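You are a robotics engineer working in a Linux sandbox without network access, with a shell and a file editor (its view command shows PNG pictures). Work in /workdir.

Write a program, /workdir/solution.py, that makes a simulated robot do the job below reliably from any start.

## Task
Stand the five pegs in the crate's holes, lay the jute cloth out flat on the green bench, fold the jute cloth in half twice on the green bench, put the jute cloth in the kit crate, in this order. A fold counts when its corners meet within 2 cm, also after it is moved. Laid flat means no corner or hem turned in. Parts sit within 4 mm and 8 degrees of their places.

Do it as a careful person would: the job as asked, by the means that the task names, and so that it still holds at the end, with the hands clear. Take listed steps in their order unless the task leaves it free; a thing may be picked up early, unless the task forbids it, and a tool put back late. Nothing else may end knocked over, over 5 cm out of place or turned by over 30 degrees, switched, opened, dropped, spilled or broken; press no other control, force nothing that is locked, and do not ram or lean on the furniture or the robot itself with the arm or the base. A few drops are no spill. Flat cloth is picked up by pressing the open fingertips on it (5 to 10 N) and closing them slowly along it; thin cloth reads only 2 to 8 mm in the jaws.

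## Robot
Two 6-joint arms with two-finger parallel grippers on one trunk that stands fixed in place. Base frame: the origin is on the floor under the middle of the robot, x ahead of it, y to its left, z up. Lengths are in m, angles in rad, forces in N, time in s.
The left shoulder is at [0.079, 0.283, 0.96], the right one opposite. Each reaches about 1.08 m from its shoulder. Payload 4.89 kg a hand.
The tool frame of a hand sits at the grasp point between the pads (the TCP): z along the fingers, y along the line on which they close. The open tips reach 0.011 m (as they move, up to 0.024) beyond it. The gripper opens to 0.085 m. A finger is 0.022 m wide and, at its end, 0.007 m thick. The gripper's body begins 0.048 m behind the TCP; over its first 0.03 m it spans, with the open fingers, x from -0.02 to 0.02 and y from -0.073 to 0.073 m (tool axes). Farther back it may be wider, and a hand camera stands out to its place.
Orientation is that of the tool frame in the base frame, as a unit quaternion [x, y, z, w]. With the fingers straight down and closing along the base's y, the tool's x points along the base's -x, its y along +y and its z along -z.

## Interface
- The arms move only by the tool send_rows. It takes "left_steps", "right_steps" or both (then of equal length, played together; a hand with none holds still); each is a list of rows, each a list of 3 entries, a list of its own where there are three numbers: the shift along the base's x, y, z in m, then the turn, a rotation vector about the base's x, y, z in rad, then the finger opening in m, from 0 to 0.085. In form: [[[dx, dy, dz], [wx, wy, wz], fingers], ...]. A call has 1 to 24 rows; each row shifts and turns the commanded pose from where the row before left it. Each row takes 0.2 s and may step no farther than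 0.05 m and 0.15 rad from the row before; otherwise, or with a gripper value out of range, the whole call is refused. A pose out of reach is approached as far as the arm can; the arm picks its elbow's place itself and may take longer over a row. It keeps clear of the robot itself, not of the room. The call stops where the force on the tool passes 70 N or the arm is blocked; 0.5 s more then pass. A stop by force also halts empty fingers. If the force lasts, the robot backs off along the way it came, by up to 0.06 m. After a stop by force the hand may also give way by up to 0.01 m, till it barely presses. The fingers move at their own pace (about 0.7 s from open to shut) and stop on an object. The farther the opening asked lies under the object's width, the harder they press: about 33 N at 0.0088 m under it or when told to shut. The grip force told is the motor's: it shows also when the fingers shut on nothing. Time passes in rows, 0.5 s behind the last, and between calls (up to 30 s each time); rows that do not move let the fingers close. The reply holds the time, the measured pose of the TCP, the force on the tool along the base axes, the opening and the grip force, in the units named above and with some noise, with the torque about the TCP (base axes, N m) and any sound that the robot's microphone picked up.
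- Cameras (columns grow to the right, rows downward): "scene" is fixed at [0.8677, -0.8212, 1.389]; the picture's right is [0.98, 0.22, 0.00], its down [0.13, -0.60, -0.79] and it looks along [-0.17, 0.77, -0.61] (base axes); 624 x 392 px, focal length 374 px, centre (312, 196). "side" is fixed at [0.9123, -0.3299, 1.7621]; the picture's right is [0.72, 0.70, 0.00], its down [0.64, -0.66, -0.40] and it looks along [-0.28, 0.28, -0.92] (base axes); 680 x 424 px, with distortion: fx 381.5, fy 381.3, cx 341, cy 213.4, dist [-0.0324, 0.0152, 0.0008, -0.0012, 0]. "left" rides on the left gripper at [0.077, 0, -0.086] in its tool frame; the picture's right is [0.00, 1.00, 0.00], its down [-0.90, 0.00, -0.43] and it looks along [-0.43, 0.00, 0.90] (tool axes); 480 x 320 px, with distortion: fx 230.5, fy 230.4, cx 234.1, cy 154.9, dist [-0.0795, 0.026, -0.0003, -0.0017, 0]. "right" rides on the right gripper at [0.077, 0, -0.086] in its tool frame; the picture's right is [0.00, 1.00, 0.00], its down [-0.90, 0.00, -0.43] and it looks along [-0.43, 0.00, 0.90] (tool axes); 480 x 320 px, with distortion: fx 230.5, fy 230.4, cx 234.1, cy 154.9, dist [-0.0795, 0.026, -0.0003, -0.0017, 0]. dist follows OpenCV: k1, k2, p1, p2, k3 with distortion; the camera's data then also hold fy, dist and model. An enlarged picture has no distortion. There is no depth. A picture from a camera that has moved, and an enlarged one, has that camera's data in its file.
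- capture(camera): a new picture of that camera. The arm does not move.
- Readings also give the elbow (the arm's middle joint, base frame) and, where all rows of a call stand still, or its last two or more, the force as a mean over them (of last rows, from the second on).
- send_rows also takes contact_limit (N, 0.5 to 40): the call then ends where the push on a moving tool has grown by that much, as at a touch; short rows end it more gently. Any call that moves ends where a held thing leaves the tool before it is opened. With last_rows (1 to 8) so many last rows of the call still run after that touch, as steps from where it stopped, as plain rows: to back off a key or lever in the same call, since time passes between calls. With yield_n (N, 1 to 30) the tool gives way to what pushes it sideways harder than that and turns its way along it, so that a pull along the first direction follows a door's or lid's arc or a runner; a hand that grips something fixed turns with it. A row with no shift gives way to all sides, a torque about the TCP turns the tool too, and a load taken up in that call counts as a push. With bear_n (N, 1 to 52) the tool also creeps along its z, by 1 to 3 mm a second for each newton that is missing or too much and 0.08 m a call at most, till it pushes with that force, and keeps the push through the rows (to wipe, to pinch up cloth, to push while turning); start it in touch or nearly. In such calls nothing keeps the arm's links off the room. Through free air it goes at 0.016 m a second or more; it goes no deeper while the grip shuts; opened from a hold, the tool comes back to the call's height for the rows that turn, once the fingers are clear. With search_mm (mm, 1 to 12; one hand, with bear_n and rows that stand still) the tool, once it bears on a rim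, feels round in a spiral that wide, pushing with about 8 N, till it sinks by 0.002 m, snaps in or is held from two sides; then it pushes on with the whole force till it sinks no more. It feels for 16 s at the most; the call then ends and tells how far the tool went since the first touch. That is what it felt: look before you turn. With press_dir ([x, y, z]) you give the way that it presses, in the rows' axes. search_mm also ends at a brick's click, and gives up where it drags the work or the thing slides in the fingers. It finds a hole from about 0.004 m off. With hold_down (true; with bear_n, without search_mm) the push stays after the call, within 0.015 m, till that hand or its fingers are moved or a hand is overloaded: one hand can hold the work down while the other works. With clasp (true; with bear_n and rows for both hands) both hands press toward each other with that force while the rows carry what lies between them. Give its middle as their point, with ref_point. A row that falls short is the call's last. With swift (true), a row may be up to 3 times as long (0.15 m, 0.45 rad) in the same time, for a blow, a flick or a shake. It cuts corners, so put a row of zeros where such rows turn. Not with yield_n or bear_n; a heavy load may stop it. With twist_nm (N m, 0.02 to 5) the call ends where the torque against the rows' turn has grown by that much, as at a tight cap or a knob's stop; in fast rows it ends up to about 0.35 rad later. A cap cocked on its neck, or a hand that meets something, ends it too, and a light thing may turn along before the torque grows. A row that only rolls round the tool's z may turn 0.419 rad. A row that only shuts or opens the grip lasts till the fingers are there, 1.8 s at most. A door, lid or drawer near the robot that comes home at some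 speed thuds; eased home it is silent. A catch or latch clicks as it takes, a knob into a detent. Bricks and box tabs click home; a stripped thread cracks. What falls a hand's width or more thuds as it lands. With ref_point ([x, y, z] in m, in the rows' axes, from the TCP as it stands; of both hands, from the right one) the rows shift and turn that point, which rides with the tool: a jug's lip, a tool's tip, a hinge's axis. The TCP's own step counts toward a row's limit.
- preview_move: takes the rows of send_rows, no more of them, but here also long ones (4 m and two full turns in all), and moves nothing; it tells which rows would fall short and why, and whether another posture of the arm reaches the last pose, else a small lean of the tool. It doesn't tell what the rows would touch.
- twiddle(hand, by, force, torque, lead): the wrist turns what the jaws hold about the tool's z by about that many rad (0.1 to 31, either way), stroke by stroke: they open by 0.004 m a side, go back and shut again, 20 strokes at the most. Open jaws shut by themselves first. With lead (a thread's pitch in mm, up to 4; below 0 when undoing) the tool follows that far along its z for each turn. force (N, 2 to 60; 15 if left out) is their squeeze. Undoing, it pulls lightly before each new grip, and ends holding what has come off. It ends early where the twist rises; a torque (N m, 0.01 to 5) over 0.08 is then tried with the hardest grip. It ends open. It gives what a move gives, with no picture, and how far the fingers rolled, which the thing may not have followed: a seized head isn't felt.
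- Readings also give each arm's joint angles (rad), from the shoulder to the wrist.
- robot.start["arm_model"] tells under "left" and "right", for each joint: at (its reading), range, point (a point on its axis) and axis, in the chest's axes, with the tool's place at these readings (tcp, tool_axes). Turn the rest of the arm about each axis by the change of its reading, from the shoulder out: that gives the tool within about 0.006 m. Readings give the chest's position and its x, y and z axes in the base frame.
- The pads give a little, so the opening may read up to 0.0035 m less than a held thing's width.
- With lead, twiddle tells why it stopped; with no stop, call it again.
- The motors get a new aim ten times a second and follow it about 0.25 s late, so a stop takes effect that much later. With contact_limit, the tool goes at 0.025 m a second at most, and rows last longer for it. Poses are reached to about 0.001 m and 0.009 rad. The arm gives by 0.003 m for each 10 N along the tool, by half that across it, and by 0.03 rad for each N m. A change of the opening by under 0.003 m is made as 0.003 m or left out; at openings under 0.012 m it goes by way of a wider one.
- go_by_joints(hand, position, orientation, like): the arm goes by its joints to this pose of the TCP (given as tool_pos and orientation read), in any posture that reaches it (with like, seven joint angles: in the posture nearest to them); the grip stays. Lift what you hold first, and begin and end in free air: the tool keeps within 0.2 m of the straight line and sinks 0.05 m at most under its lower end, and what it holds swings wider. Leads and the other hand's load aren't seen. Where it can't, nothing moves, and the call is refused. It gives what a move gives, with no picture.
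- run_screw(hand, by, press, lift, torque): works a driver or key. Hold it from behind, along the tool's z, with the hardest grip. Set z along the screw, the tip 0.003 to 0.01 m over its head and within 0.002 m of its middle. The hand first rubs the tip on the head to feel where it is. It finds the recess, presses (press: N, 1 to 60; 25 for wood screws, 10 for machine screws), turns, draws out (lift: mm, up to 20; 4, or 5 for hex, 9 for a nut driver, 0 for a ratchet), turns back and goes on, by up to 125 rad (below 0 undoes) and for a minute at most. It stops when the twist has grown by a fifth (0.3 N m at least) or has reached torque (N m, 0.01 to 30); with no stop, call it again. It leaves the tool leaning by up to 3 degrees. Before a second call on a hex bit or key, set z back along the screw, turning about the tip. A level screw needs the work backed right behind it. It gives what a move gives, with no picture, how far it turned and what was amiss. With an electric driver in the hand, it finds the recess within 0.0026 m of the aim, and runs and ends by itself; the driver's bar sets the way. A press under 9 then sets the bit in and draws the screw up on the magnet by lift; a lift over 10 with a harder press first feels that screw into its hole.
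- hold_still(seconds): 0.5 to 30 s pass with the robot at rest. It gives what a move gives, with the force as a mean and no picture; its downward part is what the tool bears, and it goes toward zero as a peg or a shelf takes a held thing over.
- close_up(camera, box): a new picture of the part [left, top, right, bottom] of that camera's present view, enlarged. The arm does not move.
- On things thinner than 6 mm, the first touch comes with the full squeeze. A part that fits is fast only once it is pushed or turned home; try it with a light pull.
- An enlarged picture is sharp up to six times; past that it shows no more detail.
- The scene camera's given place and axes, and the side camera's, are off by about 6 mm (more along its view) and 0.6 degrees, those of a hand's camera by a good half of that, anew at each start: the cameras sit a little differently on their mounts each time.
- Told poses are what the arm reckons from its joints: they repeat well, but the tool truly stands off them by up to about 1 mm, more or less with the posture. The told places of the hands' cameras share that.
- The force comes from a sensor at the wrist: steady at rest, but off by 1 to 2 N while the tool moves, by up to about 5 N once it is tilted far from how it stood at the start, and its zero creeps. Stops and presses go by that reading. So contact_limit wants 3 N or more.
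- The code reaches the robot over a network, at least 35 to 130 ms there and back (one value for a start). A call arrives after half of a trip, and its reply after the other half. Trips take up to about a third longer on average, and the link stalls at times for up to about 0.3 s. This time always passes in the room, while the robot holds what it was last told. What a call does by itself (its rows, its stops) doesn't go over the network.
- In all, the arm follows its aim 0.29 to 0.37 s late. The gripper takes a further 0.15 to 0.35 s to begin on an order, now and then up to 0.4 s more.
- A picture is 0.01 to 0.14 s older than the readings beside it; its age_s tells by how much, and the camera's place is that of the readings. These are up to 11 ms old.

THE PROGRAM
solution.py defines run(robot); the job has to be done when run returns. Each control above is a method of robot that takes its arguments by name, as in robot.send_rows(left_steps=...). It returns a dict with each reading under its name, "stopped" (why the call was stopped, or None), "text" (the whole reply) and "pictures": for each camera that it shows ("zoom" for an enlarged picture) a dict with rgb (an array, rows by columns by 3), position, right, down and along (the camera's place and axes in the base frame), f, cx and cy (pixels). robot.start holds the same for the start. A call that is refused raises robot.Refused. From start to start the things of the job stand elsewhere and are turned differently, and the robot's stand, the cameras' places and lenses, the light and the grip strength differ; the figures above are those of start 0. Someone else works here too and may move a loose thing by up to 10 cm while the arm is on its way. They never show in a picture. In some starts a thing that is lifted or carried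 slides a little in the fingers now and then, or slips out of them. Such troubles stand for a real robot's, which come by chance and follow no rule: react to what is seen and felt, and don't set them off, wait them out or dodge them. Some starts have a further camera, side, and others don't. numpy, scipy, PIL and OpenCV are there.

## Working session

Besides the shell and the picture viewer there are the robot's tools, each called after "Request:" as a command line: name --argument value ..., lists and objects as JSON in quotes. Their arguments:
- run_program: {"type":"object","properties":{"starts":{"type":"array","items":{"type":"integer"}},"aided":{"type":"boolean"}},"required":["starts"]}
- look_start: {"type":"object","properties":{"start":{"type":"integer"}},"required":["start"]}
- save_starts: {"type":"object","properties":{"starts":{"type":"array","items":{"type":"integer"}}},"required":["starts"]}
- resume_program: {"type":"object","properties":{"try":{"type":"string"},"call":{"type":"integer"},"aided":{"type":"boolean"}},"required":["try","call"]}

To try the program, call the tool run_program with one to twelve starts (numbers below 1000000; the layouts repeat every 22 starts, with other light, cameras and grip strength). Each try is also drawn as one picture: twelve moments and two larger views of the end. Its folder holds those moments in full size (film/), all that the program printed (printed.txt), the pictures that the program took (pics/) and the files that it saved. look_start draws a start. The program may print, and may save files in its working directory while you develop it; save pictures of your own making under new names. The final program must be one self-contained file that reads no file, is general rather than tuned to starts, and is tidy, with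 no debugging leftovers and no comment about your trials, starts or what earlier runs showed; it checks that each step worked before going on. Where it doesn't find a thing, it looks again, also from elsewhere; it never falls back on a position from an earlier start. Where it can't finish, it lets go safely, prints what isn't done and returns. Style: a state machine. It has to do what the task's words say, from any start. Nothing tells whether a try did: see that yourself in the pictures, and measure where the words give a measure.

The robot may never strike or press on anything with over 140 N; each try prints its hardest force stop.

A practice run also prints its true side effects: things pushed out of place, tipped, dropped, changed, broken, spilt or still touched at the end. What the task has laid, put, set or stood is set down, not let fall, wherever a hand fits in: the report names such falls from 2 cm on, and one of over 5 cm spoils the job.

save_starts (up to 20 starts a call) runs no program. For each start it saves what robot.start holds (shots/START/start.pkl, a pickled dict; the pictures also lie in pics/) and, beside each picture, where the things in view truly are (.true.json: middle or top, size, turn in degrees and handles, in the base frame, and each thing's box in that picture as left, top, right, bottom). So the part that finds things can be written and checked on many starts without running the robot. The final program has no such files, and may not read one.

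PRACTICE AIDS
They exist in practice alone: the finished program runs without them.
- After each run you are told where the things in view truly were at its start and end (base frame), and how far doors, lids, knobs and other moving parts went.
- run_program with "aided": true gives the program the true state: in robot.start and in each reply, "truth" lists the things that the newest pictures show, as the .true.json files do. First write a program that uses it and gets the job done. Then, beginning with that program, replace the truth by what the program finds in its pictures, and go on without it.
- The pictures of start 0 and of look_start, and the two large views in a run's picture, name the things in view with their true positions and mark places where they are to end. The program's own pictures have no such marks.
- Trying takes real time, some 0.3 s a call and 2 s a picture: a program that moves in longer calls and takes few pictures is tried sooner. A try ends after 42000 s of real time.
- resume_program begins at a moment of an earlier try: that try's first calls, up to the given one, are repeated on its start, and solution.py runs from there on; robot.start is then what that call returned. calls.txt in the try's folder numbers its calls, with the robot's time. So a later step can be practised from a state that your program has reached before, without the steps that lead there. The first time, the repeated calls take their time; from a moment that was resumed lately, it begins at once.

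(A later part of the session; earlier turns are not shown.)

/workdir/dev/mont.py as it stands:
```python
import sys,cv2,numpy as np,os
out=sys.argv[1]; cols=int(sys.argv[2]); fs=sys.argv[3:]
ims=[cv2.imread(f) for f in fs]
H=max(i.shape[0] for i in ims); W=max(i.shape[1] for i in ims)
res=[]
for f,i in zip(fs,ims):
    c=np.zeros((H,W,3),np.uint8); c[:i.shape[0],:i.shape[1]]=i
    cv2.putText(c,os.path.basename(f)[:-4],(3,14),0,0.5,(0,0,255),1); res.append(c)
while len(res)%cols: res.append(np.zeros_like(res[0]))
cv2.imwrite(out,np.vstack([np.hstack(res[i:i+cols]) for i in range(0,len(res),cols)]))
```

```bash
cd /workdir && cat src/c_see.py src/d_arms.py
```

```text
# ---------------------------------------------------------------- finding things

def tints(colours):
    """Red and blue relative to green, and the brightness; all three are 1 on the bench."""
    red, green, blue = np.moveaxis(colours + 0.05, -1, 0)
    return red / green, blue / green, green / 1.05


def is_bench(colours):
    red, blue, bright = tints(colours)
    return (red < 1.18) & (blue < 1.17) & (blue > 0.7) & (bright > 0.2)


def is_yellow(colours, gloss=0.0):
    red, blue, _ = tints(colours)
    return (red > 1.25) & (blue < 0.58 + gloss)


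def is_brown(colours):
    red, blue, _ = tints(colours)
    return (red > 1.3) & (blue > 0.55) & (blue < 1.1)


def disc(radius):
    return cv2.getStructuringElement(cv2.MORPH_ELLIPSE, (2 * radius + 1,) * 2)


def morph(mask, how, radius):
    return cv2.morphologyEx(mask.astype(np.uint8), how, disc(radius)) > 0


def regions(mask):
    """The connected parts of a mask as index arrays, largest first."""
    labels, _ = ndimage.label(mask)
    return sorted(ndimage.value_indices(labels, ignore_value=0).values(), key=lambda cells: -len(cells[0]))


def level_grid(middle, half_x, half_y):
    """The points of a level rectangle, a millimetre apart, with x along the first axis."""
    x, y = np.arange(-half_x, half_x, 0.001), np.arange(-half_y, half_y, 0.001)
    return middle + x[:, None, None] * X + y[None, :, None] * Y


def find_front(view, middle):
    """The x of the bench's front edge, near middle; None if it does not show."""
    points = level_grid(middle, 0.2, 0.25)
    colours = view.colours(points)
    parts = regions(morph(is_bench(colours), cv2.MORPH_OPEN, 3))
    if not parts:
        return None
    rows, columns = parts[0]
    first = ndimage.minimum(rows, columns, np.unique(columns))
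    row = int(np.median(first))
    if row < 10 or np.mean(np.abs(first - row) < 4) < 0.4 or not colours[row - 10, len(colours[0]) // 2].any():
        return None
    return points[row, 0, 0] - 0.0005


def find_holes(view, middle, half_x, half_y):
    """Middles of the round dark spots in pale wood, on the level of middle."""
    points = level_grid(middle, half_x, half_y)
    colours = view.colours(points)
    shade = np.log(colours[..., 0] + 0.1)
    ring = disc(10) - np.pad(disc(8), 2)
    rim = cv2.erode(ndimage.gaussian_filter(shade, 1), ring)
    deep = (rim - ndimage.gaussian_filter(shade, 2) > 0.15) & (rim > 0.15)
    holes = []
    for cells in regions(deep):
        hole = points[cells].mean(0)
        near = distance(points, hole) < 0.009
        weight = np.clip((np.percentile(shade[near], 70) - shade[near] - 0.08) / 0.15, 0, 1)
        if weight.sum() > 30 and np.average(is_yellow(colours[near]), weights=weight) < 0.5:
            holes.append(np.average(points[near], axis=0, weights=weight))
    return holes


def find_heads(view, middle, half_x, half_y):
    """Middles of the heads of standing pegs, on the level of middle."""
    points = level_grid(middle, half_x, half_y)
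    room = ndimage.distance_transform_edt(ndimage.binary_fill_holes(is_yellow(view.colours(points), 0.14)))
    return [np.average(points[cells], axis=0, weights=room[cells] - 9) for cells in regions(room > 9.5)]


def find_row(points, slack, within):
    """Five evenly spaced places from right to left with one of the points at each; None if there are none."""
    rows = []
    for first, last in combinations(sorted(points, key=lambda p: p[1]), 2):
        if abs(distance(first, last) / (HOLE_PITCH * (PEG_COUNT - 1)) - 1) < slack:
            found = [nearest(points, place, within) for place in np.linspace(first, last, PEG_COUNT)]
            if all(p is not None for p in found):
                steps = np.arange(PEG_COUNT)
                step, start = np.polyfit(steps, found, 1)
                row = start + steps[:, None] * step
                rows.append((distance(row, found).sum(), row))
    return min(rows, key=lambda r: r[0])[1] if rows else None


def find_tip(view, peg):
    """The ray to the tip of a held peg that is about where peg (head, tip) says; None if it does not show."""
    axis, sight = unit(peg[1] - peg[0]), unit(peg[1] - view.pos)
    side = unit(np.cross(axis, sight))
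    ahead = np.cross(sight, side)
    along, across = np.arange(-0.016, 0.025, 0.00025), np.arange(-0.012, 0.012, 0.00025)
    points = peg[1] + along[:, None, None] * ahead + across[None, :, None] * side
    parts = [cells for cells in regions(is_yellow(view.colours(points))) if cells[0].min() == 0]
    if not parts or not 20 < parts[0][0].max() < len(along) - 2:
        return None
    rows, columns = parts[0]
    end = along[rows.max()] - 0.002 * abs(axis @ sight)
    return view.ray(peg[1] + end * ahead + across[columns[rows > rows.max() - 16]].mean() * side)


def find_lying(view, middle, half_x, half_y):
    """Head and tip of each yellow thing that looks like a single peg lying on the level of middle."""
    points = level_grid(middle, half_x, half_y)
    pegs = []
    for cells in regions(morph(is_yellow(view.colours(points)), cv2.MORPH_CLOSE, 3)):
        spots = points[cells]
        if not 350 < len(spots) < 2500:
            continue
        axis = np.linalg.eigh(np.cov(spots.T))[1][:, -1]
        along, across = np.array([axis, np.cross(Z, axis)]) @ (spots - spots.mean(0)).T
        if np.ptp(across[along > along.max() - 0.015]) > np.ptp(across[along < along.min() + 0.015]):
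            along = -along
        head = (along < along.min() + 0.03) & (np.abs(across) > 0.007)
        if 0.06 < np.ptp(along) < 0.15 and head.any():
            pegs.append(np.array([spots[head].mean(0), spots[along > along.max() - 0.002].mean(0)]))
    return pegs


def fit_peg(guess, slack, head_rays=(), tip_rays=(), tip_level=None):
    """Head and tip of a peg from rays to them; slack tells how far each may be from the guess."""
    def misfit(values):
        peg = values.reshape(2, 3)
        terms = [((peg - guess) / np.reshape(slack, (2, 1))).ravel(), [(distance(*peg) - PEG_SPAN) / 0.001]]
        for end, rays in zip(peg, (head_rays, tip_rays)):
            terms += [np.cross(end - origin, way) / 0.0005 for origin, way in rays]
        if tip_level is not None:
            terms.append([(peg[1, 2] - tip_level) / 0.0002])
        return np.concatenate(terms)

    return optimize.least_squares(misfit, np.ravel(guess), x_scale=0.001).x.reshape(2, 3)


class Footprint:
    """A rectangle on the bench; left and right are the y of its outermost corners."""

    def __init__(self, middle, along, length, width):
        self.middle, self.along, self.across = middle, along, np.cross(Z, along)
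        self.half = np.array([length, width]) / 2
        self.left, self.right = middle[1] + np.array([1, -1]) * (self.half @ np.abs([along[1], along[0]]))

    def covers(self, points, margin):
        offset = (points - self.middle) @ np.array([self.along, self.across]).T
        return (np.abs(offset) < self.half + margin).all(-1)


class Crate(Footprint):
    """The crate, placed by the row of holes in its near rail (from right to left)."""

    def __init__(self, holes):
        self.holes, self.rail = holes, holes.mean(0)
        along = np.cross(unit(holes[-1] - holes[0]), Z)
        super().__init__(self.rail + along * (CRATE_LENGTH - RAIL_WIDTH) / 2, along, CRATE_LENGTH, CRATE_WIDTH)
        self.floor = at(self.middle + along * (RAIL_WIDTH - CRATE_WALL) / 2, self.rail[2] - HOLE_DEPTH)


def block_under(heads):
    middle, size, turn = cv2.minAreaRect(np.float32(heads)[:, :2].copy())
    return Footprint(at(middle, 0), Rotation.from_euler("z", turn, degrees=True).apply(X), *np.add(size, 2 * BLOCK_RIM))


def find_cloth(views, points, others):
    """Those of the points that the cloth covers; others are the footprints of the wooden things."""
    brown = np.any([is_brown(view.colours(points)) for view in views], axis=0)
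    for other in others:
        brown &= ~other.covers(points, 0.008)
    parts = regions(morph(morph(brown, cv2.MORPH_OPEN, 3), cv2.MORPH_ERODE, 2))
    if not parts or len(parts[0][0]) < 1000:
        raise Setback("the cloth is not in sight")
    return points[parts[0]]


def newly_covered(before, after, points):
    """The area of pale wood at those points that cloth has come to cover between two pictures."""
    gain = tints(after.colours(points))[0] - tints(before.colours(points))[0]
    return (ndimage.gaussian_filter(gain, 2) > 0.06).sum() * 1e-6


def corner(points, a, b):
    """The corner of a patch whose two edges there face the ways a and b."""
    near = points[distance(points, points[np.argmax(points @ (a + b))]) < 0.022]
    return a * (near @ a).max() + b * (near @ b).max() + Z * near[0, 2]


def near_hem(cloth):
    """The two ends of the cloth's longest straight edge that faces the robot."""
    hull = cv2.approxPolyDP(cv2.convexHull(cloth[:, :2].astype(np.float32)), 0.008, True)[:, 0]
    edges = np.roll(hull, -1, 0) - hull
    across = -unit(at(edges[np.argmin(edges[:, 1])], 0))
    return {hand: corner(cloth, np.cross(Z, across), SIDE[hand] * across) for hand in HANDS}


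def far_corners(cloth):
    return {hand: corner(cloth, X, SIDE[hand] * Y) for hand in HANDS}


def measure_cloth(cloth):
    """The lengths of its two sides, the widths of its two ends, and how much of a corner is missing at most."""
    near, far = near_hem(cloth), far_corners(cloth)
    return (np.array([distance(near[hand], far[hand]) for hand in HANDS]),
            np.array([distance(*ends.values()) for ends in (near, far)]),
            max(distance(cloth, end).min() for end in (*near.values(), *far.values())))


# ---------------------------------------------------------------- moving

Pose = namedtuple("Pose", "pos rot gap", defaults=(None, None, None))  # what is left out stays as it is


def upright(yaw):
    """Fingers straight down; at yaw 0 they close along y and the camera is on the robot's side."""
    return Rotation.from_euler("z", yaw) * Rotation.from_quat([0, 1, 0, 0])


def lean(rot, toward, angle):
    """rot with the fingers swung toward a level direction."""
    return Rotation.from_rotvec(np.cross(unit(toward), Z) * angle) * rot


def pitched(toward, angle):
    """Fingers swung toward a level direction, closing across it, with the camera beneath them."""
    return lean(upright(heading(toward)), toward, angle)


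def edgewise(side, pitch=0.0):
    """Fingers swung forward, closing in the plane of that swing; side +1 has the camera on the right."""
    return lean(upright(side * np.pi / 2), X, pitch)


def tip_reach(gap):
    """How far the fingertips stand beyond the TCP."""
    return np.interp(gap, (0.02, 0.04, 0.06, FULL_GAP), (0.024, 0.022, 0.0185, 0.011))


def by_tips(tips, rot, gap=None):
    return Pose(tips - rot.apply(Z) * tip_reach(gap or 0), rot, gap)


def shifted(pose, shift):
    return pose._replace(pos=pose.pos + shift)


class Arms:
    """Both arms: their latest readings, their cameras, and moves along straight legs."""

    def __init__(self, robot):
        self.robot = robot
        self.reply = robot.start
        self.asked = dict.fromkeys(HANDS, FULL_GAP)
        self.loaded = set()
        self.cameras = {}
        chest = np.array(robot.start["chest position"])
        self.shoulder = {hand: chest + robot.start["arm_model"][hand]["point"][0] for hand in HANDS}

    def pos(self, hand):
        return np.array(self.reply[hand + "_tool_pos"])

    def rot(self, hand):
        return Rotation.from_quat(self.reply[hand + "_orientation"])

    def gap(self, hand):
        return self.reply[hand + "_finger_gap"]

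    def tips(self, hand):
        return self.pos(hand) + self.rot(hand).apply(Z) * tip_reach(self.gap(hand))

    def to_tool(self, hand, points):
        return self.rot(hand).inv().apply(points - self.pos(hand))

    def to_base(self, hand, points):
        return self.pos(hand) + self.rot(hand).apply(points)

    def holds(self, hand):
        return self.asked[hand] == 0 and self.gap(hand) > 0.0007

    def outward(self, hand, point):
        return unit(at(point - self.shoulder[hand], 0))

    def reaches(self, hand, pose):
        fingers = pose.rot.apply(Z)
        wrist = pose.pos - HAND_LENGTH * fingers - self.shoulder[hand]
        out = np.sqrt(max(wrist[0] ** 2 + wrist[1] ** 2 - WRIST_OFFSET ** 2, 0))
        plane = heading(wrist) + SIDE[hand] * np.arctan2(WRIST_OFFSET, out)
        pitch = np.arctan2(fingers @ (np.cos(plane), np.sin(plane), 0), -fingers[2])
        return np.hypot(out - WRIST_LINK * np.cos(pitch), wrist[2] - WRIST_LINK * np.sin(pitch)) < ARM_LENGTH

    def reaching(self, hand, tips, rot, gap=None, toward=X):
        """The pose with the fingertips there, leaning as much further as the arm's length asks."""
        for angle in np.arange(0, 0.91, 0.05):
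            pose = by_tips(np.asarray(tips), lean(rot, toward, angle), gap)
            if self.reaches(hand, pose):
                break
        return pose

    def capture(self, hand):
        return self.robot.capture(camera=hand)["pictures"][hand]

    def look(self, hand):
        view = View(self.capture(hand), *self.cameras[hand])
        if self.asked[hand] == FULL_GAP:
            view.hide_fingers(self.pos(hand), self.rot(hand))
        return view

    def rows(self, paths, steps):
        """The rows of each hand from where it stands, and the leg that each row belongs to."""
        now = {hand: Pose(self.pos(hand), self.rot(hand), self.asked[hand]) for hand in paths}
        rows, legs = {hand: [] for hand in paths}, []
        for leg, step in enumerate(steps):
            changes = {}
            for hand, path in paths.items():
                goal = Pose(*(old if new is None else new for new, old in zip(path[leg], now[hand])))
                changes[hand] = goal.pos - now[hand].pos, (goal.rot * now[hand].rot.inv()).as_rotvec()
                now[hand] = goal
            count = max(int(max(np.linalg.norm(shift) / step, np.linalg.norm(turn) / 0.14)) + 1
                        for shift, turn in changes.values())
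            for hand, (shift, turn) in changes.items():
                rows[hand] += [[(shift / count).tolist(), (turn / count).tolist(), float(now[hand].gap)]] * count
            legs += [leg] * count
        return rows, legs

    def follow(self, paths, step=0.045, **options):
        """Takes the hands through their poses in time with each other; step is the way per row, or one for each leg.

        Returns whether a contact_limit ended the move.
        """
        steps = np.broadcast_to(step, len(next(iter(paths.values()))))
        rows, legs = self.rows(paths, steps)
        for first in range(0, len(legs), 24):
            sent = {hand: rows[hand][first:first + 24] for hand in paths}
            self.reply = self.robot.send_rows(**{hand + "_steps": sent[hand] for hand in paths}, **options)
            stopped, text = self.reply["stopped"], self.reply["text"]
            cut = re.search(r"stopped in row (\d+)", text)
            row = min(first + int(cut[1]) if cut else first + 24, len(legs)) - 1
            self.asked.update({hand: rows[hand][row][2] for hand in paths})
            self.loaded -= {hand for hand in paths if self.asked[hand] > 0}
            for hand in self.loaded:
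                if not self.holds(hand):
                    raise Setback(f"the {hand} hand lost its hold")
            if "out of reach" in text:
                raise Setback("a place is out of reach")
            if stopped and "left the tool" in stopped and not options and len(legs) > row + 1:
                return self.follow({hand: self.rest_of(path, legs[row]) for hand, path in paths.items()},
                                   steps[legs[row]:])
            if stopped and "contact_limit" in options:
                return True
            if stopped:
                raise Setback(stopped)
        return False

    @staticmethod
    def rest_of(path, leg):
        """The path from that leg on, its first pose filled in from the earlier ones."""
        filled = (next((value for value in reversed(values) if value is not None), None)
                  for values in zip(*path[:leg + 1]))
        return [Pose(*filled), *path[leg + 1:]]

    def move(self, step=0.045, **goals):
        """Takes the hands straight to their poses and lets them settle."""
        self.follow({hand: [goal, Pose()] for hand, goal in goals.items()}, step)

    def feel(self, hand, goal, step, force):
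        """Moves gently; returns whether the hand, or what it holds, met something on the way."""
        return self.follow({hand: [goal]}, step, contact_limit=force)

    def confirm_grip(self, hand, least, most):
        if not least < self.gap(hand) < most:
            raise Setback(f"the {hand} hand did not get hold")
        self.loaded.add(hand)
```

```bash
cd /workdir && cat src/e_pegs.py src/g_run.py
```

```text
# ---------------------------------------------------------------- the job

class Job:
    """A state machine: each state is a method that does one step and returns the next state."""

    def __init__(self, robot):
        self.arms = Arms(robot)
        self.top = self.front = self.crate = None  # the bench's height, its front edge's x, the crate
        self.free = []  # numbers of the empty holes
        self.block_spot = None  # where standing pegs were last seen
        self.drawn = []  # where the heads of the drawn pegs stood
        self.target = None  # the peg to take next: its head, or head and tip of a fallen one
        self.peg = None  # head and tip of the held peg in the tool frame
        self.cloth = None  # the points that the cloth covered at the last look
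        self.folds = -1  # how often the cloth has been folded since it lay flat
        self.way_back = {}  # for each hand, the poses of a second fold that is under way
        self.empty_crate = None  # a view of the crate just before the cloth goes in
        self.fumbles = 0  # failed tries with the present peg
        self.done = 0  # how many of the STEPS are done

    # ---- getting to know the place

    def survey(self):
        self.calibrate()
        self.find_crate()
        guess = self.crate.rail[0] - 0.08
        for _ in range(4):
            camera = np.array([guess + 0.03, self.crate.left, self.top])
            self.arms.move(right=Pose(camera + (0.04, 0, 0.2), lean(upright(0), X, -0.35)))
            edge = find_front(self.arms.look("right"), camera)
            if edge is not None and 0 < camera[0] - edge < 0.07:
                self.front = edge
                return self.choose_peg
            guess = guess - 0.1 if edge is None else edge
        raise Setback("the bench's front edge is not in sight")

    def calibrate(self):
        """Learns how each hand's camera sits and how the bench looks in it, from three pictures."""
        arms, shots = self.arms, {hand: [] for hand in HANDS}
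        height = max(arms.pos(hand)[2] for hand in HANDS)
        for x, y in ((0.66, 0.36), (0.74, 0.3), (0.68, 0.26)):
            arms.move(**{hand: Pose(np.array([x, SIDE[hand] * y, height]), upright(0), FULL_GAP) for hand in HANDS})
            for hand in HANDS:
                shots[hand].append((arms.capture(hand), arms.pos(hand), arms.rot(hand)))
        for hand in HANDS:
            arms.cameras[hand] = (np.median([mount_error(*shot) for shot in shots[hand]], axis=0),
                                  bench_green([shot[0] for shot in shots[hand]]))

    def find_crate(self):
        """Finds the empty holes; the height of their rail, and so of the bench, follows from their spacing."""
        arms = self.arms
        height = arms.pos("right")[2]
        for x, y in ((0.68, -0.26), (0.68, -0.48), (0.8, -0.36), (0.58, -0.36), (0.72, -0.1)):
            arms.move(right=arms.reaching("right", (x, y, height), upright(0), FULL_GAP))
            holes = self.measure_row(0.35)
            if holes is not None:
                arms.move(right=self.over_rail(holes.mean(0)))
                holes = self.measure_row(arms.look("right").pos[2] - holes[0, 2])
            if holes is not None:
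                self.crate, self.top = Crate(holes), holes[0, 2] - RAIL_HEIGHT
                return
        raise Setback("the crate is not in sight")

    def measure_row(self, depth):
        view = self.arms.look("right")
        row = find_row(find_holes(view, view.pos + (0.1, 0, -depth), 0.2, 0.35), 0.35, 0.003)
        if row is None:
            return None
        return view.pos + (row - view.pos) * HOLE_PITCH / distance(row[0], row[1])

    def over_rail(self, rail):
        return self.arms.reaching("right", rail + (0.04, 0, 0.19), upright(0),
                                  None if self.arms.holds("right") else FULL_GAP)

    def read_crate(self):
        """Looks where the crate stands now and which of its holes are empty; returns the view."""
        rail = self.crate.rail
        for shift in (0 * X, 0.06 * Z - 0.04 * X, 0.06 * Z + 0.08 * Y, 0.06 * Z - 0.08 * Y):
            self.arms.move(right=self.over_rail(rail + shift))
            view = self.arms.look("right")
            holes = find_holes(view, rail, 0.2, 0.3)
            heads = [at(head, rail[2]) for head in find_heads(view, at(rail, self.top + HEAD_HEIGHT), 0.2, 0.3)]
            row = find_row(holes + heads, 0.07, 0.009)
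            if row is not None:
                break
        else:
            raise Setback("the crate is not in sight")
        seen = [nearest(holes, place, 0.009) for place in row]
        self.free = [k for k, place in enumerate(row) if nearest(heads, place, 0.009) is None]
        if distance(row, self.crate.holes).max() > 0.009:
            self.crate = Crate(row)
        if self.free:
            self.crate = Crate(self.crate.holes + np.mean([seen[k] - self.crate.holes[k] for k in self.free], axis=0))
        return view

    # ---- pegs

    def meeting_point(self):
        """Where a peg's head is while it changes hands."""
        return np.array([self.front + 0.15, self.crate.left + 0.25, self.top + 0.16])

    def choose_peg(self):
        self.read_crate()
        if not self.free:
            self.done = 1
            return self.judge_cloth
        meeting = self.meeting_point()
        spots = [meeting + (dx, dy, 0) for dx, dy in ((0, 0.28), (0.15, 0.28), (0, 0.45), (0.1, 0.12))]
        for spot in ([] if self.block_spot is None else [self.block_spot]) + spots:
            heads = self.see_standing(spot)
            if heads:
                self.block_spot = np.mean(heads, axis=0)
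                self.target = min(heads, key=lambda head: distance(head, meeting))
                return self.draw_peg
        return self.find_fallen

    def see_standing(self, spot):
        """The heads of the pegs that stand near spot: unlike lying ones, they show at one place from two sides."""
        arms, sights = self.arms, []
        for shift in (0.035 * Y, -0.035 * Y):
            arms.move(left=arms.reaching("left", at(spot + shift, self.top + 0.3), upright(0), FULL_GAP))
            sights.append(find_heads(arms.look("left"), at(spot, self.top + HEAD_HEIGHT), 0.25, 0.25))
        return [head for head in sights[1]
                if nearest(sights[0], head, 0.007) is not None and not self.crate.covers(head, 0.02)]

    def draw_peg(self):
        arms, head = self.arms, self.target
        for _ in range(3):
            outward = arms.outward("left", head)
            rot = arms.reaching("left", head + 0.06 * Z, pitched(outward, HEAD_PITCH), toward=outward).rot
            arms.move(left=Pose(head - 0.07 * rot.apply(Z), rot, 0.045))
            seen = nearest(find_heads(arms.look("left"), head, 0.15, 0.15), head, 0.15)
            if seen is None:
                raise Setback("the peg is no longer there")
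            moved, head = distance(seen, head), seen
            if moved < 0.008:
                break
            arms.move(left=Pose(arms.pos("left") + 0.02 * Z))
        self.take_peg("left", np.array([head, head - PEG_SPAN * Z]), Pose(head - 0.009 * rot.apply(Z), rot), HEAD_WIDTH)
        self.drawn.append(head)
        arms.move(0.02, left=Pose(arms.pos("left") + 0.055 * Z))
        return self.pass_peg

    def take_peg(self, hand, peg, grip, width):
        arms = self.arms
        if arms.feel(hand, grip, 0.01, 8):
            if distance(arms.pos(hand), grip.pos) > 0.006:
                raise Setback("something is in the way of the fingers")
            arms.follow({hand: [Pose(arms.pos(hand) + 0.002 * Z)]})
        arms.follow({hand: [Pose(gap=0)]})
        arms.confirm_grip(hand, width - 0.004, width + 0.003)
        self.peg = arms.to_tool(hand, peg) * (1, 0, 1)

    def peg_pitch(self):
        """The angle between the held peg and the fingers."""
        axis = self.peg[1] - self.peg[0]
        return np.arctan2(axis[0], axis[2])

    def pass_peg(self):
        arms, head = self.arms, self.meeting_point()
        rot = pitched(-Y, min(self.peg_pitch(), (self.peg_pitch() + SHAFT_PITCH) / 2))
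        offer = Pose(head - rot.apply(self.peg[0]), rot)
        peg = offer.pos + rot.apply(self.peg)
        ready = shifted(self.shaft_grip(peg), 0.02 * Z - 0.09 * Y)
        arms.follow({"left": [offer, Pose(), Pose()], "right": [shifted(ready, 0.08 * Z), ready, Pose()]})
        peg = arms.to_base("left", self.peg)
        rays = [ray for ray in (find_tip(arms.look(hand), peg) for hand in HANDS) if ray is not None]
        peg = fit_peg(peg, (0.002, 0.008), tip_rays=rays)
        if arms.feel("right", self.shaft_grip(peg), 0.02, 8):
            raise Setback("the right hand met the peg")
        arms.follow({"right": [Pose(gap=0)]})
        arms.confirm_grip("right", 0.006, 0.012)
        self.peg = arms.to_tool("right", peg) * (1, 0, 1)
        arms.follow({"left": [Pose(gap=0.045)]})
        arms.move(left=Pose(arms.pos("left") - 0.06 * rot.apply(Z) + 0.02 * Z))
        return self.set_peg

    @staticmethod
    def shaft_grip(peg):
        axis = unit(peg[1] - peg[0])
        rot = pitched(Y, SHAFT_PITCH + np.arctan2(axis[1], -axis[2]))
        return Pose(peg[0] + SHAFT_GRIP * axis - 0.012 * rot.apply(Z), rot, 0.035)

    def peg_over(self, point):
        """The right hand's pose that has its peg upright with the tip at point."""
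        rot = pitched(self.crate.along, self.peg_pitch())
        return Pose(point - rot.apply(self.peg[1]), rot)

    def see_peg(self, view, tip_level=None):
        peg = self.arms.to_base("right", self.peg)
        ray = find_tip(view, peg)
        if ray is None:
            raise Setback("the peg's tip is not where it should be")
        self.peg = self.arms.to_tool("right", fit_peg(peg, (0.003, 0.005), tip_rays=[ray], tip_level=tip_level))

    def set_peg(self):
        """Rests the tip on the rail beside the hole, where one picture shows exactly how far off it is, then sets it."""
        arms, crate = self.arms, self.crate
        hole = crate.holes[self.free[0]]
        between_pegs = self.free != list(range(self.free[0], PEG_COUNT))
        entry = hole - 0.06 * crate.along if between_pegs else hole + 0.09 * crate.across
        arms.move(right=self.peg_over(entry + 0.025 * Z))
        for within in (0.012, 0.005):
            view = arms.look("right")
            self.see_peg(view)
            hole = nearest(find_holes(view, hole, 0.04, 0.04), hole, within)
            if hole is None:
                raise Setback("the hole is no longer there")
            beside = hole + 0.013 * crate.along * (-1 if between_pegs else 0) + 0.013 * crate.across * (not between_pegs)
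            arms.move(0.025, right=self.peg_over(beside + 0.012 * Z))
        if not arms.feel("right", self.peg_over(beside - 0.008 * Z), 0.002, 4):
            raise Setback("the peg did not meet the rail")
        for _ in range(3):
            self.see_peg(arms.look("right"), hole[2])
            arms.follow({"right": [Pose(arms.pos("right") + 0.004 * Z), self.peg_over(hole + 0.004 * Z), Pose()]}, 0.01)
            arms.feel("right", self.peg_over(hole - (HOLE_DEPTH + 0.003) * Z), 0.004, 5)
            if arms.to_base("right", self.peg[1])[2] < hole[2] - HOLE_DEPTH + 0.006:
                break
        else:
            raise Setback("the peg does not go into the hole")
        arms.follow({"right": [Pose(gap=0.03)]})
        back = arms.pos("right") - 0.05 * crate.along + 0.02 * Z
        arms.follow({"right": [Pose(back), Pose(back + 0.1 * Z)]}, (0.02, 0.045))
        self.fumbles = 0
        return self.choose_peg

    # ---- fallen pegs

    def standing_heads(self):
        return [at(hole, self.top + HEAD_HEIGHT) for k, hole in enumerate(self.crate.holes) if k not in self.free]

    def lying_pegs(self, view, middle, half):
        """What looks like a lying peg in that picture and is none of those that stand in the crate."""
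        return [peg for peg in find_lying(view, middle, half, half)
                if all(distance(view.ray(peg[0])[1], view.ray(head)[1]) > 0.06 for head in self.standing_heads())]

    def find_fallen(self):
        arms = self.arms
        for dx, height in ((0.13, 0.25), (0.3, 0.25), (0.02, 0.18)):
            for hand, dy in (("left", 0.45), ("right", -0.1), ("left", 0.2), ("right", 0.08), ("left", 0.7),
                             ("right", -0.3)):
                spot = np.array([self.front + dx, self.crate.left + dy, self.top + HEAD_WIDTH / 2])
                arms.move(**self.resting() | {hand: arms.reaching(hand, spot + height * Z, upright(0), FULL_GAP)})
                pegs = self.lying_pegs(arms.look(hand), spot, 0.3)
                if pegs:
                    self.target = pegs[0]
                    return self.pick_fallen
        raise Setback("no peg is in sight")

    def measure_fallen(self, hand):
        """Head and tip of the fallen peg, from several sides."""
        arms, peg, sights = self.arms, self.target, []
        middle = peg.mean(0)
        for dx, dy in ((0.04, 0.05), (0.04, -0.05), (-0.03, 0), (0.1, 0)):
            arms.move(**self.resting() | {hand: arms.reaching(hand, middle + (dx, dy, 0.15), upright(0), FULL_GAP)})
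            view = arms.look(hand)
            seen = [found for found in self.lying_pegs(view, middle, 0.15) if distance(found, peg).max() < 0.05]
            sights += [[view.ray(end) for end in found] for found in seen[:1]]
            if len(sights) == 2:
                return fit_peg(peg, (0.02, 0.02), *zip(*sights))
        raise Setback("the fallen peg does not show clearly")

    def pick_fallen(self):
        """Takes the peg by its head where the left hand can; else moves it by its shaft to where it can."""
        arms = self.arms
        hand = "left" if self.target[:, 1].mean() > self.crate.left + 0.15 else "right"
        peg = self.measure_fallen(hand)
        axis = unit(peg[1] - peg[0])
        yaw = heading(-axis)
        tries, self.fumbles = self.fumbles, self.fumbles + 1
        by_head = hand == "left" and abs(yaw) < 2.3 and tries == 0
        if by_head:
            spot, width = peg[0], HEAD_WIDTH
        else:
            spot, width = peg[0] + axis * (0.04, 0.04, 0.07, 0.022)[tries % 4], SHAFT_WIDTH
            if np.cos(yaw) * (-1) ** (tries // 2) < -0.6:
                yaw = heading(axis)
        yaw = np.clip(yaw, -2.6, 2.6)
        grip = arms.reaching(hand, spot - 0.008 * Z, upright(yaw), width + 0.018, arms.outward(hand, spot))
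        arms.follow({hand: [shifted(grip, 0.15 * Z), shifted(grip, 0.11 * Z), Pose()]})
        self.take_peg(hand, peg, grip, width)
        self.fumbles = 0
        arms.move(0.025, **{hand: Pose(at(arms.pos(hand), self.top + 0.17))})
        if by_head:
            return self.pass_peg
        self.lay_peg(hand)
        return self.choose_peg

    def lay_peg(self, hand):
        """Lays the held peg down under the meeting point, its tip to the left."""
        arms, side = self.arms, np.sign(self.peg_pitch())
        rot = pitched(-side * Y, side * max(abs(self.peg_pitch()) - np.pi / 2, -0.8))
        held = rot.apply(self.peg)
        low = Pose(at(self.meeting_point(), self.top) - at(held[0], held[:, 2].min()), rot)
        arms.follow({hand: [Pose(rot=upright(0)), shifted(low, 0.15 * Z), shifted(low, 0.05 * Z)]})
        arms.feel(hand, low, 0.005, 4)
        arms.follow({hand: [Pose(gap=0.04)]})
        arms.follow({hand: [Pose(arms.pos(hand) + 0.15 * Z)]})

    # ---- setbacks

    def resting(self):
        """Poses in which the hands are clear of everything and of each other."""
        return {hand: Pose(np.array([self.front + 0.08, self.crate.left + 0.2 + SIDE[hand] * 0.35, self.top + 0.28]),
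                           upright(0), FULL_GAP) for hand in HANDS}

    def withdraw(self, hands):
        """Opens those hands, draws them back along their fingers, and rests them."""
        arms = self.arms
        arms.follow({hand: [Pose(gap=max(arms.asked[hand], 0.04))] for hand in hands})
        arms.follow({hand: [Pose(arms.pos(hand) - 0.04 * arms.rot(hand).apply(Z) + 0.015 * Z)] for hand in hands}, 0.02)
        arms.follow({hand: [Pose(at(arms.pos(hand), max(arms.pos(hand)[2], self.top + 0.2)))] for hand in hands}, 0.03)
        for hand in sorted(hands, key=lambda hand: distance(arms.pos(hand), self.resting()[hand].pos)):
            arms.move(**{hand: self.resting()[hand]})

    def secure_peg(self):
        """Rests the empty hands and lifts a peg that is still held; returns the hand that has it."""
        arms = self.arms
        holder = next((hand for hand in ("right", "left") if hand in arms.loaded and arms.holds(hand)), None)
        arms.loaded &= {holder}
        self.withdraw([hand for hand in HANDS if hand != holder])
        if holder:
            arms.move(0.02, **{holder: Pose(at(arms.pos(holder), self.top + 0.2))})
        return holder

    def recover_peg(self):
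        """A peg that is still held gets two more tries and is then laid down."""
        holder = self.secure_peg()
        if holder is None:
            return self.choose_peg
        self.fumbles += 1
        if self.fumbles > 2:
            self.fumbles = 0
            self.lay_peg(holder)
            return self.choose_peg
        if holder == "left":
            return self.pass_peg
        self.read_crate()
        return self.set_peg

    def recover_cloth(self):
        """Undoes a second fold that was cut short, or else lays down what is still held of the cloth."""
        arms = self.arms
        if self.way_back:
            way, self.way_back, arms.loaded = self.way_back, {}, set()
            passed = min(sum(pose.pos[1] > arms.pos(hand)[1] for pose in way[hand]) for hand in HANDS)
            arms.follow({hand: way[hand][-max(passed, 2):] for hand in HANDS}, 0.025)
            self.withdraw(HANDS)
            return self.lay_again
        holders = [hand for hand in arms.loaded if arms.holds(hand) and arms.tips(hand)[2] > self.top + 0.05]
        arms.loaded = set()
        if holders:
            arms.follow({hand: [arms.reaching(hand, (self.front + x, self.lane() + SIDE[hand] * 0.16, self.top + z),
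                                              edgewise(SIDE[hand], 0.3)) for x, z in ((0.05, 0.33), (0.33, 0.03))]
                         for hand in holders}, 0.03)
        self.withdraw(HANDS)
        return self.judge_cloth

    def recover(self):
        if self.front is None:
            return self.survey
        return self.recover_cloth if self.done else self.recover_peg

    def give_up(self):
        """Lays down what is held and takes the hands clear."""
        arms = self.arms
        if self.front is not None:
            with suppress(Setback, arms.robot.Refused):
                if self.done:
                    self.recover_cloth()
                elif self.secure_peg():
                    self.lay_peg(*arms.loaded)
            with suppress(Setback, arms.robot.Refused):
                self.withdraw(HANDS)

    # ---- the machine

    def run(self):
        state, visits, setbacks = self.survey, Counter(), 0
        while state:
            visits[state] += 1
            if visits[state] > MOST_VISITS or setbacks > MOST_SETBACKS:
                state = self.give_up
            try:
                state = state()
            except (Setback, self.arms.robot.Refused) as setback:
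                print(f"{state.__name__}: {setback}")
                state, setbacks = self.recover(), setbacks + 1
        if self.done < len(STEPS):
            print("Not done:", "; ".join(STEPS[self.done:]))


def run(robot):
    Job(robot).run()
```

```bash
cd /workdir && ls dev runs | head -150; cat dev/mkres.py; cat dev/r_all.py dev/r_f4.py; cat dev/cs.py; cat dev/zm.sh; cat dev/ed.py; cat dev/lay.py | head -60
```

```text
dev:
an5.py
base.py
cl1.py
cl2.py
cl3.py
cl4.py
core.py
cs.py
e1.py
e10.py
e2.py
e3.py
e4.py
e5.py
e6.py
e7.py
e8.py
e9.py
ed.py
fp.py
fp_gen.py
h.py
kin.py
last.sh
last3.sh
lay.py
lg.py
mkres.py
mont.py
of.py
p0.py
p1.py
p2.py
pp.py
q.py
r_all.py
r_edge.py
r_f2.py
r_f3.py
r_f4.py
r_l.py
r_l2.py
r_n.py
r_sl.py
r_slip.py
r_st.py
r_t.py
r_t2.py
r_tent.py
r_tent2.py
r_v.py
r_z.py
reach.py
sheet.py
show2.py
showlog.py
summ.py
summ2.py
v.sh
view.py
wrap.py
z2.py
zm.sh

runs:
003_start0
004_start3
005_start3
006_start2
006_start24
006_start25
006_start3
007_start12
007_start13
007_start18
007_start19
007_start25
007_start27
007_start29
007_start3
007_start34
007_start35
007_start5
007_start7
008_start13
008_start2
008_start24
008_start25
008_start27
008_start3
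008_start35
008_start5
009_start13
009_start2
009_start24
009_start25
009_start27
009_start3
009_start35
009_start5
010_start13
010_start18
010_start19
010_start2
010_start24
010_start25
010_start27
010_start29
010_start3
010_start35
010_start5
010_start7
011_start7
012_start13
012_start2
012_start24
012_start25
012_start27
012_start3
012_start35
012_start5
012_start7
013_start13
013_start2
013_start3
013_start5
014_start13
014_start2
014_start3
014_start5
015_start13
015_start2
015_start24
015_start25
015_start27
015_start3
015_start35
015_start5
016_start0
016_start2
016_start5
017_start0
017_start2
017_start5
018_start2
019_start40
019_start41
019_start42
019_start43
"""usage: mkres.py run runner  -> solution.py with the job's knowledge from that run's log"""
import sys,json,glob,numpy as np
d,runner=sys.argv[1:3]
E=[json.loads(l) for l in open(f'/workdir/runs/{d}/log.jsonl')]
sv=[e for e in E if e.get('tag')=='survey'][0]
holes=[e for e in E if e.get('tag')=='read_crate' and 'holes' in e][-1]['holes']
drawn=[e['peg'][0] for e in E if e.get('tag')=='take_peg' and 'peg' in e and abs(e['peg'][0][2]-e['peg'][1][2])>0.09]
src=''.join(open(f).read() for f in sorted(glob.glob('/workdir/src/[a-z]_*.py')))+open('/workdir/dev/wrap.py').read()
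src+=f'''
def restored(robot):
    import pickle
    robot.start.setdefault('arm_model',{{'left':{{'point':[[0.06,0.42,0]]}},'right':{{'point':[[0.06,-0.42,0]]}}}})
    job,spy=spied(robot); A=job.arms
    job.top,job.front={sv['top']},{sv['front']}; job.crate=Crate(np.array({holes})); job.drawn=[np.array(p) for p in {drawn}]
    A.cameras={{h:(np.array(c[:6]),np.array(c[6:])) for h,c in {sv['cams']}.items()}}
    A.asked={{h:0 if A.gap(h)<0.012 else min(round(A.gap(h)*200)/200,FULL_GAP) for h in HANDS}}; job.done=1
    log(tag='survey',t=0,n=0,gaps=[0,0],top=job.top,front=job.front,cams={sv['cams']})
    log(tag='read_crate',t=0,n=0,gaps=[0,0],holes=job.crate.holes)
    return job,spy
'''
open('/workdir/solution.py','w').write(src+open(f'/workdir/dev/{runner}.py').read())
def run(robot):
    job,spy=spied(robot); job.run()
def run(robot):
    globals().update(VAR.get('g',{}))
    job,spy=restored(robot); job.folds=1; A=job.arms
    job.overhang_hem=lambda: job.see_cloth(0.2)
    follow=A.follow
    def fol(paths,*a,**k):
        if job.way_back and VAR.get('z'):
            for leg in range(len(paths['left'])):
                follow({h:[p[leg]] for h,p in paths.items()},*a,**k)
                zoom(job,spy,(job.front+0.05,job.lane()-0.03,job.top+0.05),0.22); mark(job,spy,str(leg))
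            return
        return follow(paths,*a,**k)
    A.follow=fol
    job.fold_twice()
    if VAR.get('z'): zoom(job,spy,(job.front+0.05,job.lane()-0.1,job.top),0.14)
    job.see_cloth()
"""corner offsets per stage: pairs (3 from 0, 2 from 1), and for the quarter the near pair from the far pair"""
import sys,json,glob,os,numpy as np
from itertools import combinations
for d in sorted(sum([glob.glob(f'/workdir/runs/{a}*') for a in sys.argv[1:]],[])):
    out=[]
    for l in open(d+'/log.jsonl'):
        e=json.loads(l); t=e.get('tag')
        if e.get('setback'): out.append('!'+t)
        elif t in('judge_cloth','check_crate') and e.get('C'):
            C=np.array(e['C'])*1000; o=e['open']; sp=max(np.linalg.norm(a-b) for a,b in combinations(C,2))
            if t=='check_crate': out.append('END %d'%sp)
            elif sp<80: out.append('Q%d[%+d%+d]'%(sp,*((C[0]+C[3]-C[1]-C[2])/2)[:2])+'(%d %d %d %d %d)'%tuple(np.array(e['sizes'])*1000))
            elif np.linalg.norm(C[0]-C[3])<50: out.append('[%+d%+d|%+d%+d]'%(*(C[0]-C[3])[:2],*(C[1]-C[2])[:2]))
            else: out.append(e['next'][:4])
            if t=='judge_cloth' and e['next'] in('spread','draw_onto_bench') and out[-1][0] in '[Q': out.append(e['next'][:4])
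    print(os.path.basename(d),' '.join(out))
#!/bin/bash
# zm.sh run cols : montage of zooms
cd /workdir; python3 dev/mont.py /tmp/m.png ${2:-3} runs/$1/pics/*zoom.png; python3 -c "
import cv2;i=cv2.imread('/tmp/m.png');s=min(1,1500/i.shape[1]);cv2.imwrite('/tmp/m.png',cv2.resize(i,None,fx=s,fy=s,interpolation=cv2.INTER_AREA))"
def sub(path,old,new):
    s=open(path).read(); assert s.count(old)==1,(path,s.count(old),old); open(path,'w').write(s.replace(old,new))
def between(path,a,b,new):
    s=open(path).read(); assert s.count(a)==1,(path,a); i=s.index(a); j=s.index(b,i+1) if b else len(s); open(path,'w').write(s[:i]+new+s[j:])
import json,glob,numpy as np,pickle
def things(s):
    T=[]
    for f in sorted(glob.glob(f'/workdir/shots/{s}/pics/*.true.json')): T+=json.load(open(f))['things']
    return T
def layout(s):
    T=[t for k in (s%22,s%22+22) if k<40 for t in things(k)]
    P=sorted({tuple(map(float,t['centre'])) for t in T if t['name']=='ground peg'})
    B=[t for t in T if t['name']=='peg block']
    return dict(pegs=np.array(P),block=B[0] if B else None,cloth=[t for t in T if t['name']=='jute cloth'][0],bench=[t for t in T if t['name']=='green bench'][0],crate=[t for t in T if t['name']=='kit crate' and 'centre' in t][0])
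if __name__=='__main__':
    for s in range(22):
        L=layout(s); B=L['block']
        print(s,L['bench']['top'][:2],L['crate']['centre'][:2],L['crate']['yaw'],B and (B['centre'][:2],B['yaw']),np.round(L['pegs'][:,:2]*1000).astype(int).tolist(), np.round(np.array(L['cloth']['own_corners'])[:2,:2]*1000).astype(int).tolist())
```

```bash
cd /workdir && cat dev/r_v.py | head -1; dev/zm.sh 056_start78 3; python3 dev/lg.py 056_start78 | tail -12; python3 dev/lay.py | cut -c1-120
```

```text
VAR=dict(lean=0.2,xg=0.05,depth=0.026,p=0.5,p2=0.45,pe=-0.15,tent=(0.03,-0.05,0.11,0.3,1.6),back=(0.003,-0.025,0.06,0.18,1.35),up=(0,-0.022,0.018),end=0.03,h0=0.008,hs=0.85,og=0.03,off=[(0,-0.04,0)])
 353.0 n  8 mark gaps [2.7 2.4]  tips [730.4 114.7 762.4 586.5 133.3 798.8] f [ 0.  -1.2 -1.3 -1.  -2.5 -1.6]
            C [[566, 141, 808], [566, -188, 733], [563, -188, 733], [564, 137, 807]] open 0.47
 356.2 n 11 mark gaps [2.7 2.4]  tips [730.4 -15.6 872.7 585.6  -8.1 887.4] f [ 0.  -0.8 -1.1 -1.1 -1.6 -1.2]
            C [[564, -8, 898], [566, -187, 732], [563, -187, 732], [562, -9, 892]] open 0.3
 361.3 n 15 mark gaps [2.7 2.4]  tips [ 730.4 -167.4  761.6  588.1 -174.4  755.4] f [-0.5 -0.8  0.7  0.1 -2.1 -1.1]
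            C [[569, -186, 764], [566, -187, 731], [563, -187, 731], [565, -176, 764]] open 0.25
 362.7 n 17 mark gaps [30.   2.4]  tips [ 730.  -167.3  761.8  588.  -174.3  755.5] f [-0.3 -0.4  0.5 -0.5 -1.8 -1.1]
            C [[569, -186, 764], [565, -186, 732], [562, -187, 733], [565, -176, 764]] open 0.25
 364.2 n 19 mark gaps [30.   2.4]  tips [ 729.9 -207.   761.8  588.  -174.4  755.5] f [ 0.1 -0.7  0.6 -0.4 -1.6 -1.5]
            C [[569, -186, 764], [565, -186, 732], [562, -187, 733], [565, -176, 764]] open 0.25
 366.8 n 21 mark gaps [30.  14.4]  tips [ 699.8 -157.5  881.7  538.2 -174.6  874.7] f [ 0.3 -0.8  0.1 -0.6 -1.8 -1. ]
            C [[558, -188, 738], [565, -186, 732], [562, -187, 732], [560, -181, 732]] open 0.26
0 [0.86, -0.01] [0.82, -0.37] -90.0 ([0.739, 0.297], -82.0) [[670, 260], [699, 313], [741, 270], [770, 323], [812, 280]]
1 [0.91, -0.11] [0.87, -0.47] -90.0 None [[729, 130], [744, 188], [796, 157], [811, 215], [863, 184]] [[655, 8], [742, -
2 [0.86, -0.01] [0.82, -0.37] -90.0 ([0.779, 0.332], -72.0) [[718, 284], [737, 340], [786, 306], [806, 363], [855, 328]]
3 [0.86, -0.01] [0.82, -0.37] -90.0 ([0.766, 0.336], -127.0) [[691, 360], [749, 316], [749, 376], [806, 273], [806, 333]
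4 [0.86, -0.01] [0.82, -0.37] -90.0 ([0.759, 0.257], -74.0) [[696, 211], [718, 267], [765, 231], [787, 287], [835, 250]]
5 [0.86, -0.01] [0.82, -0.37] -90.0 ([0.874, 0.338], -58.0) [[826, 277], [830, 336], [887, 315], [891, 375], [947, 354]]
6 [0.86, -0.06] [0.82, -0.42] -90.0 ([0.796, 0.286], -82.0) [[727, 250], [756, 302], [798, 260], [827, 312], [869, 270]]
7 [0.86, -0.01] [0.82, -0.37] -90.0 ([0.793, 0.284], -69.0) [[733, 233], [750, 291], [801, 259], [818, 316], [868, 284]]
8 [0.86, 0.09] [0.82, -0.27] -90.0 ([0.77, 0.348], -78.0) [[704, 307], [729, 361], [774, 322], [799, 377], [844, 337]] [
9 [0.86, 0.04] [0.82, -0.32] -90.0 ([0.861, 0.334], -63.0) [[807, 277], [818, 336], [872, 309], [882, 368], [936, 341]] 
10 [0.86, -0.01] [0.82, -0.37] -90.0 ([0.793, 0.262], -109.0) [[715, 261], [764, 295], [783, 238], [832, 272], [851, 215
11 [0.86, -0.01] [0.82, -0.37] -90.0 ([0.746, 0.252], -91.0) [[672, 226], [709, 274], [744, 225], [781, 273], [816, 224]
12 [0.86, -0.01] [0.82, -0.37] -90.0 ([0.894, 0.259], -97.0) [[817, 242], [859, 285], [889, 233], [931, 276], [960, 224]
13 [0.86, -0.01] [0.82, -0.37] -90.0 ([0.752, 0.306], -95.0) [[676, 286], [717, 330], [748, 279], [788, 324], [820, 273]
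14 [0.86, -0.01] [0.82, -0.37] -90.0 ([0.816, 0.264], -95.0) [[740, 243], [780, 288], [812, 237], [852, 282], [884, 231]
15 [0.86, -0.01] [0.82, -0.37] -90.0 ([0.716, 0.279], -54.0) [[672, 214], [673, 274], [730, 256], [731, 316], [789, 298]
16 [0.86, -0.01] [0.82, -0.37] -90.0 ([0.875, 0.268], -88.0) [[802, 238], [836, 287], [874, 241], [908, 290], [946, 244]
17 [0.86, 0.04] [0.82, -0.32] -90.0 ([0.771, 0.344], -76.0) [[707, 300], [730, 355], [776, 317], [800, 373], [846, 335]]
18 [0.86, -0.01] [0.82, -0.37] -90.0 ([0.888, 0.285], -76.0) [[823, 242], [846, 297], [893, 259], [916, 314], [963, 276]
19 [0.86, -0.01] [0.82, -0.37] -90.0 ([0.868, 0.258], -107.0) [[790, 254], [839, 290], [859, 233], [908, 268], [928, 212
20 [0.86, -0.01] [0.82, -0.37] -90.0 ([0.72, 0.321], -87.0) [[648, 292], [681, 341], [719, 295], [753, 344], [791, 298]]
21 [0.86, 0.09] [0.82, -0.27] -90.0 None [[624, 374], [663, 419], [695, 368], [735, 413], [767, 362]] [[669, 278], [710,
```

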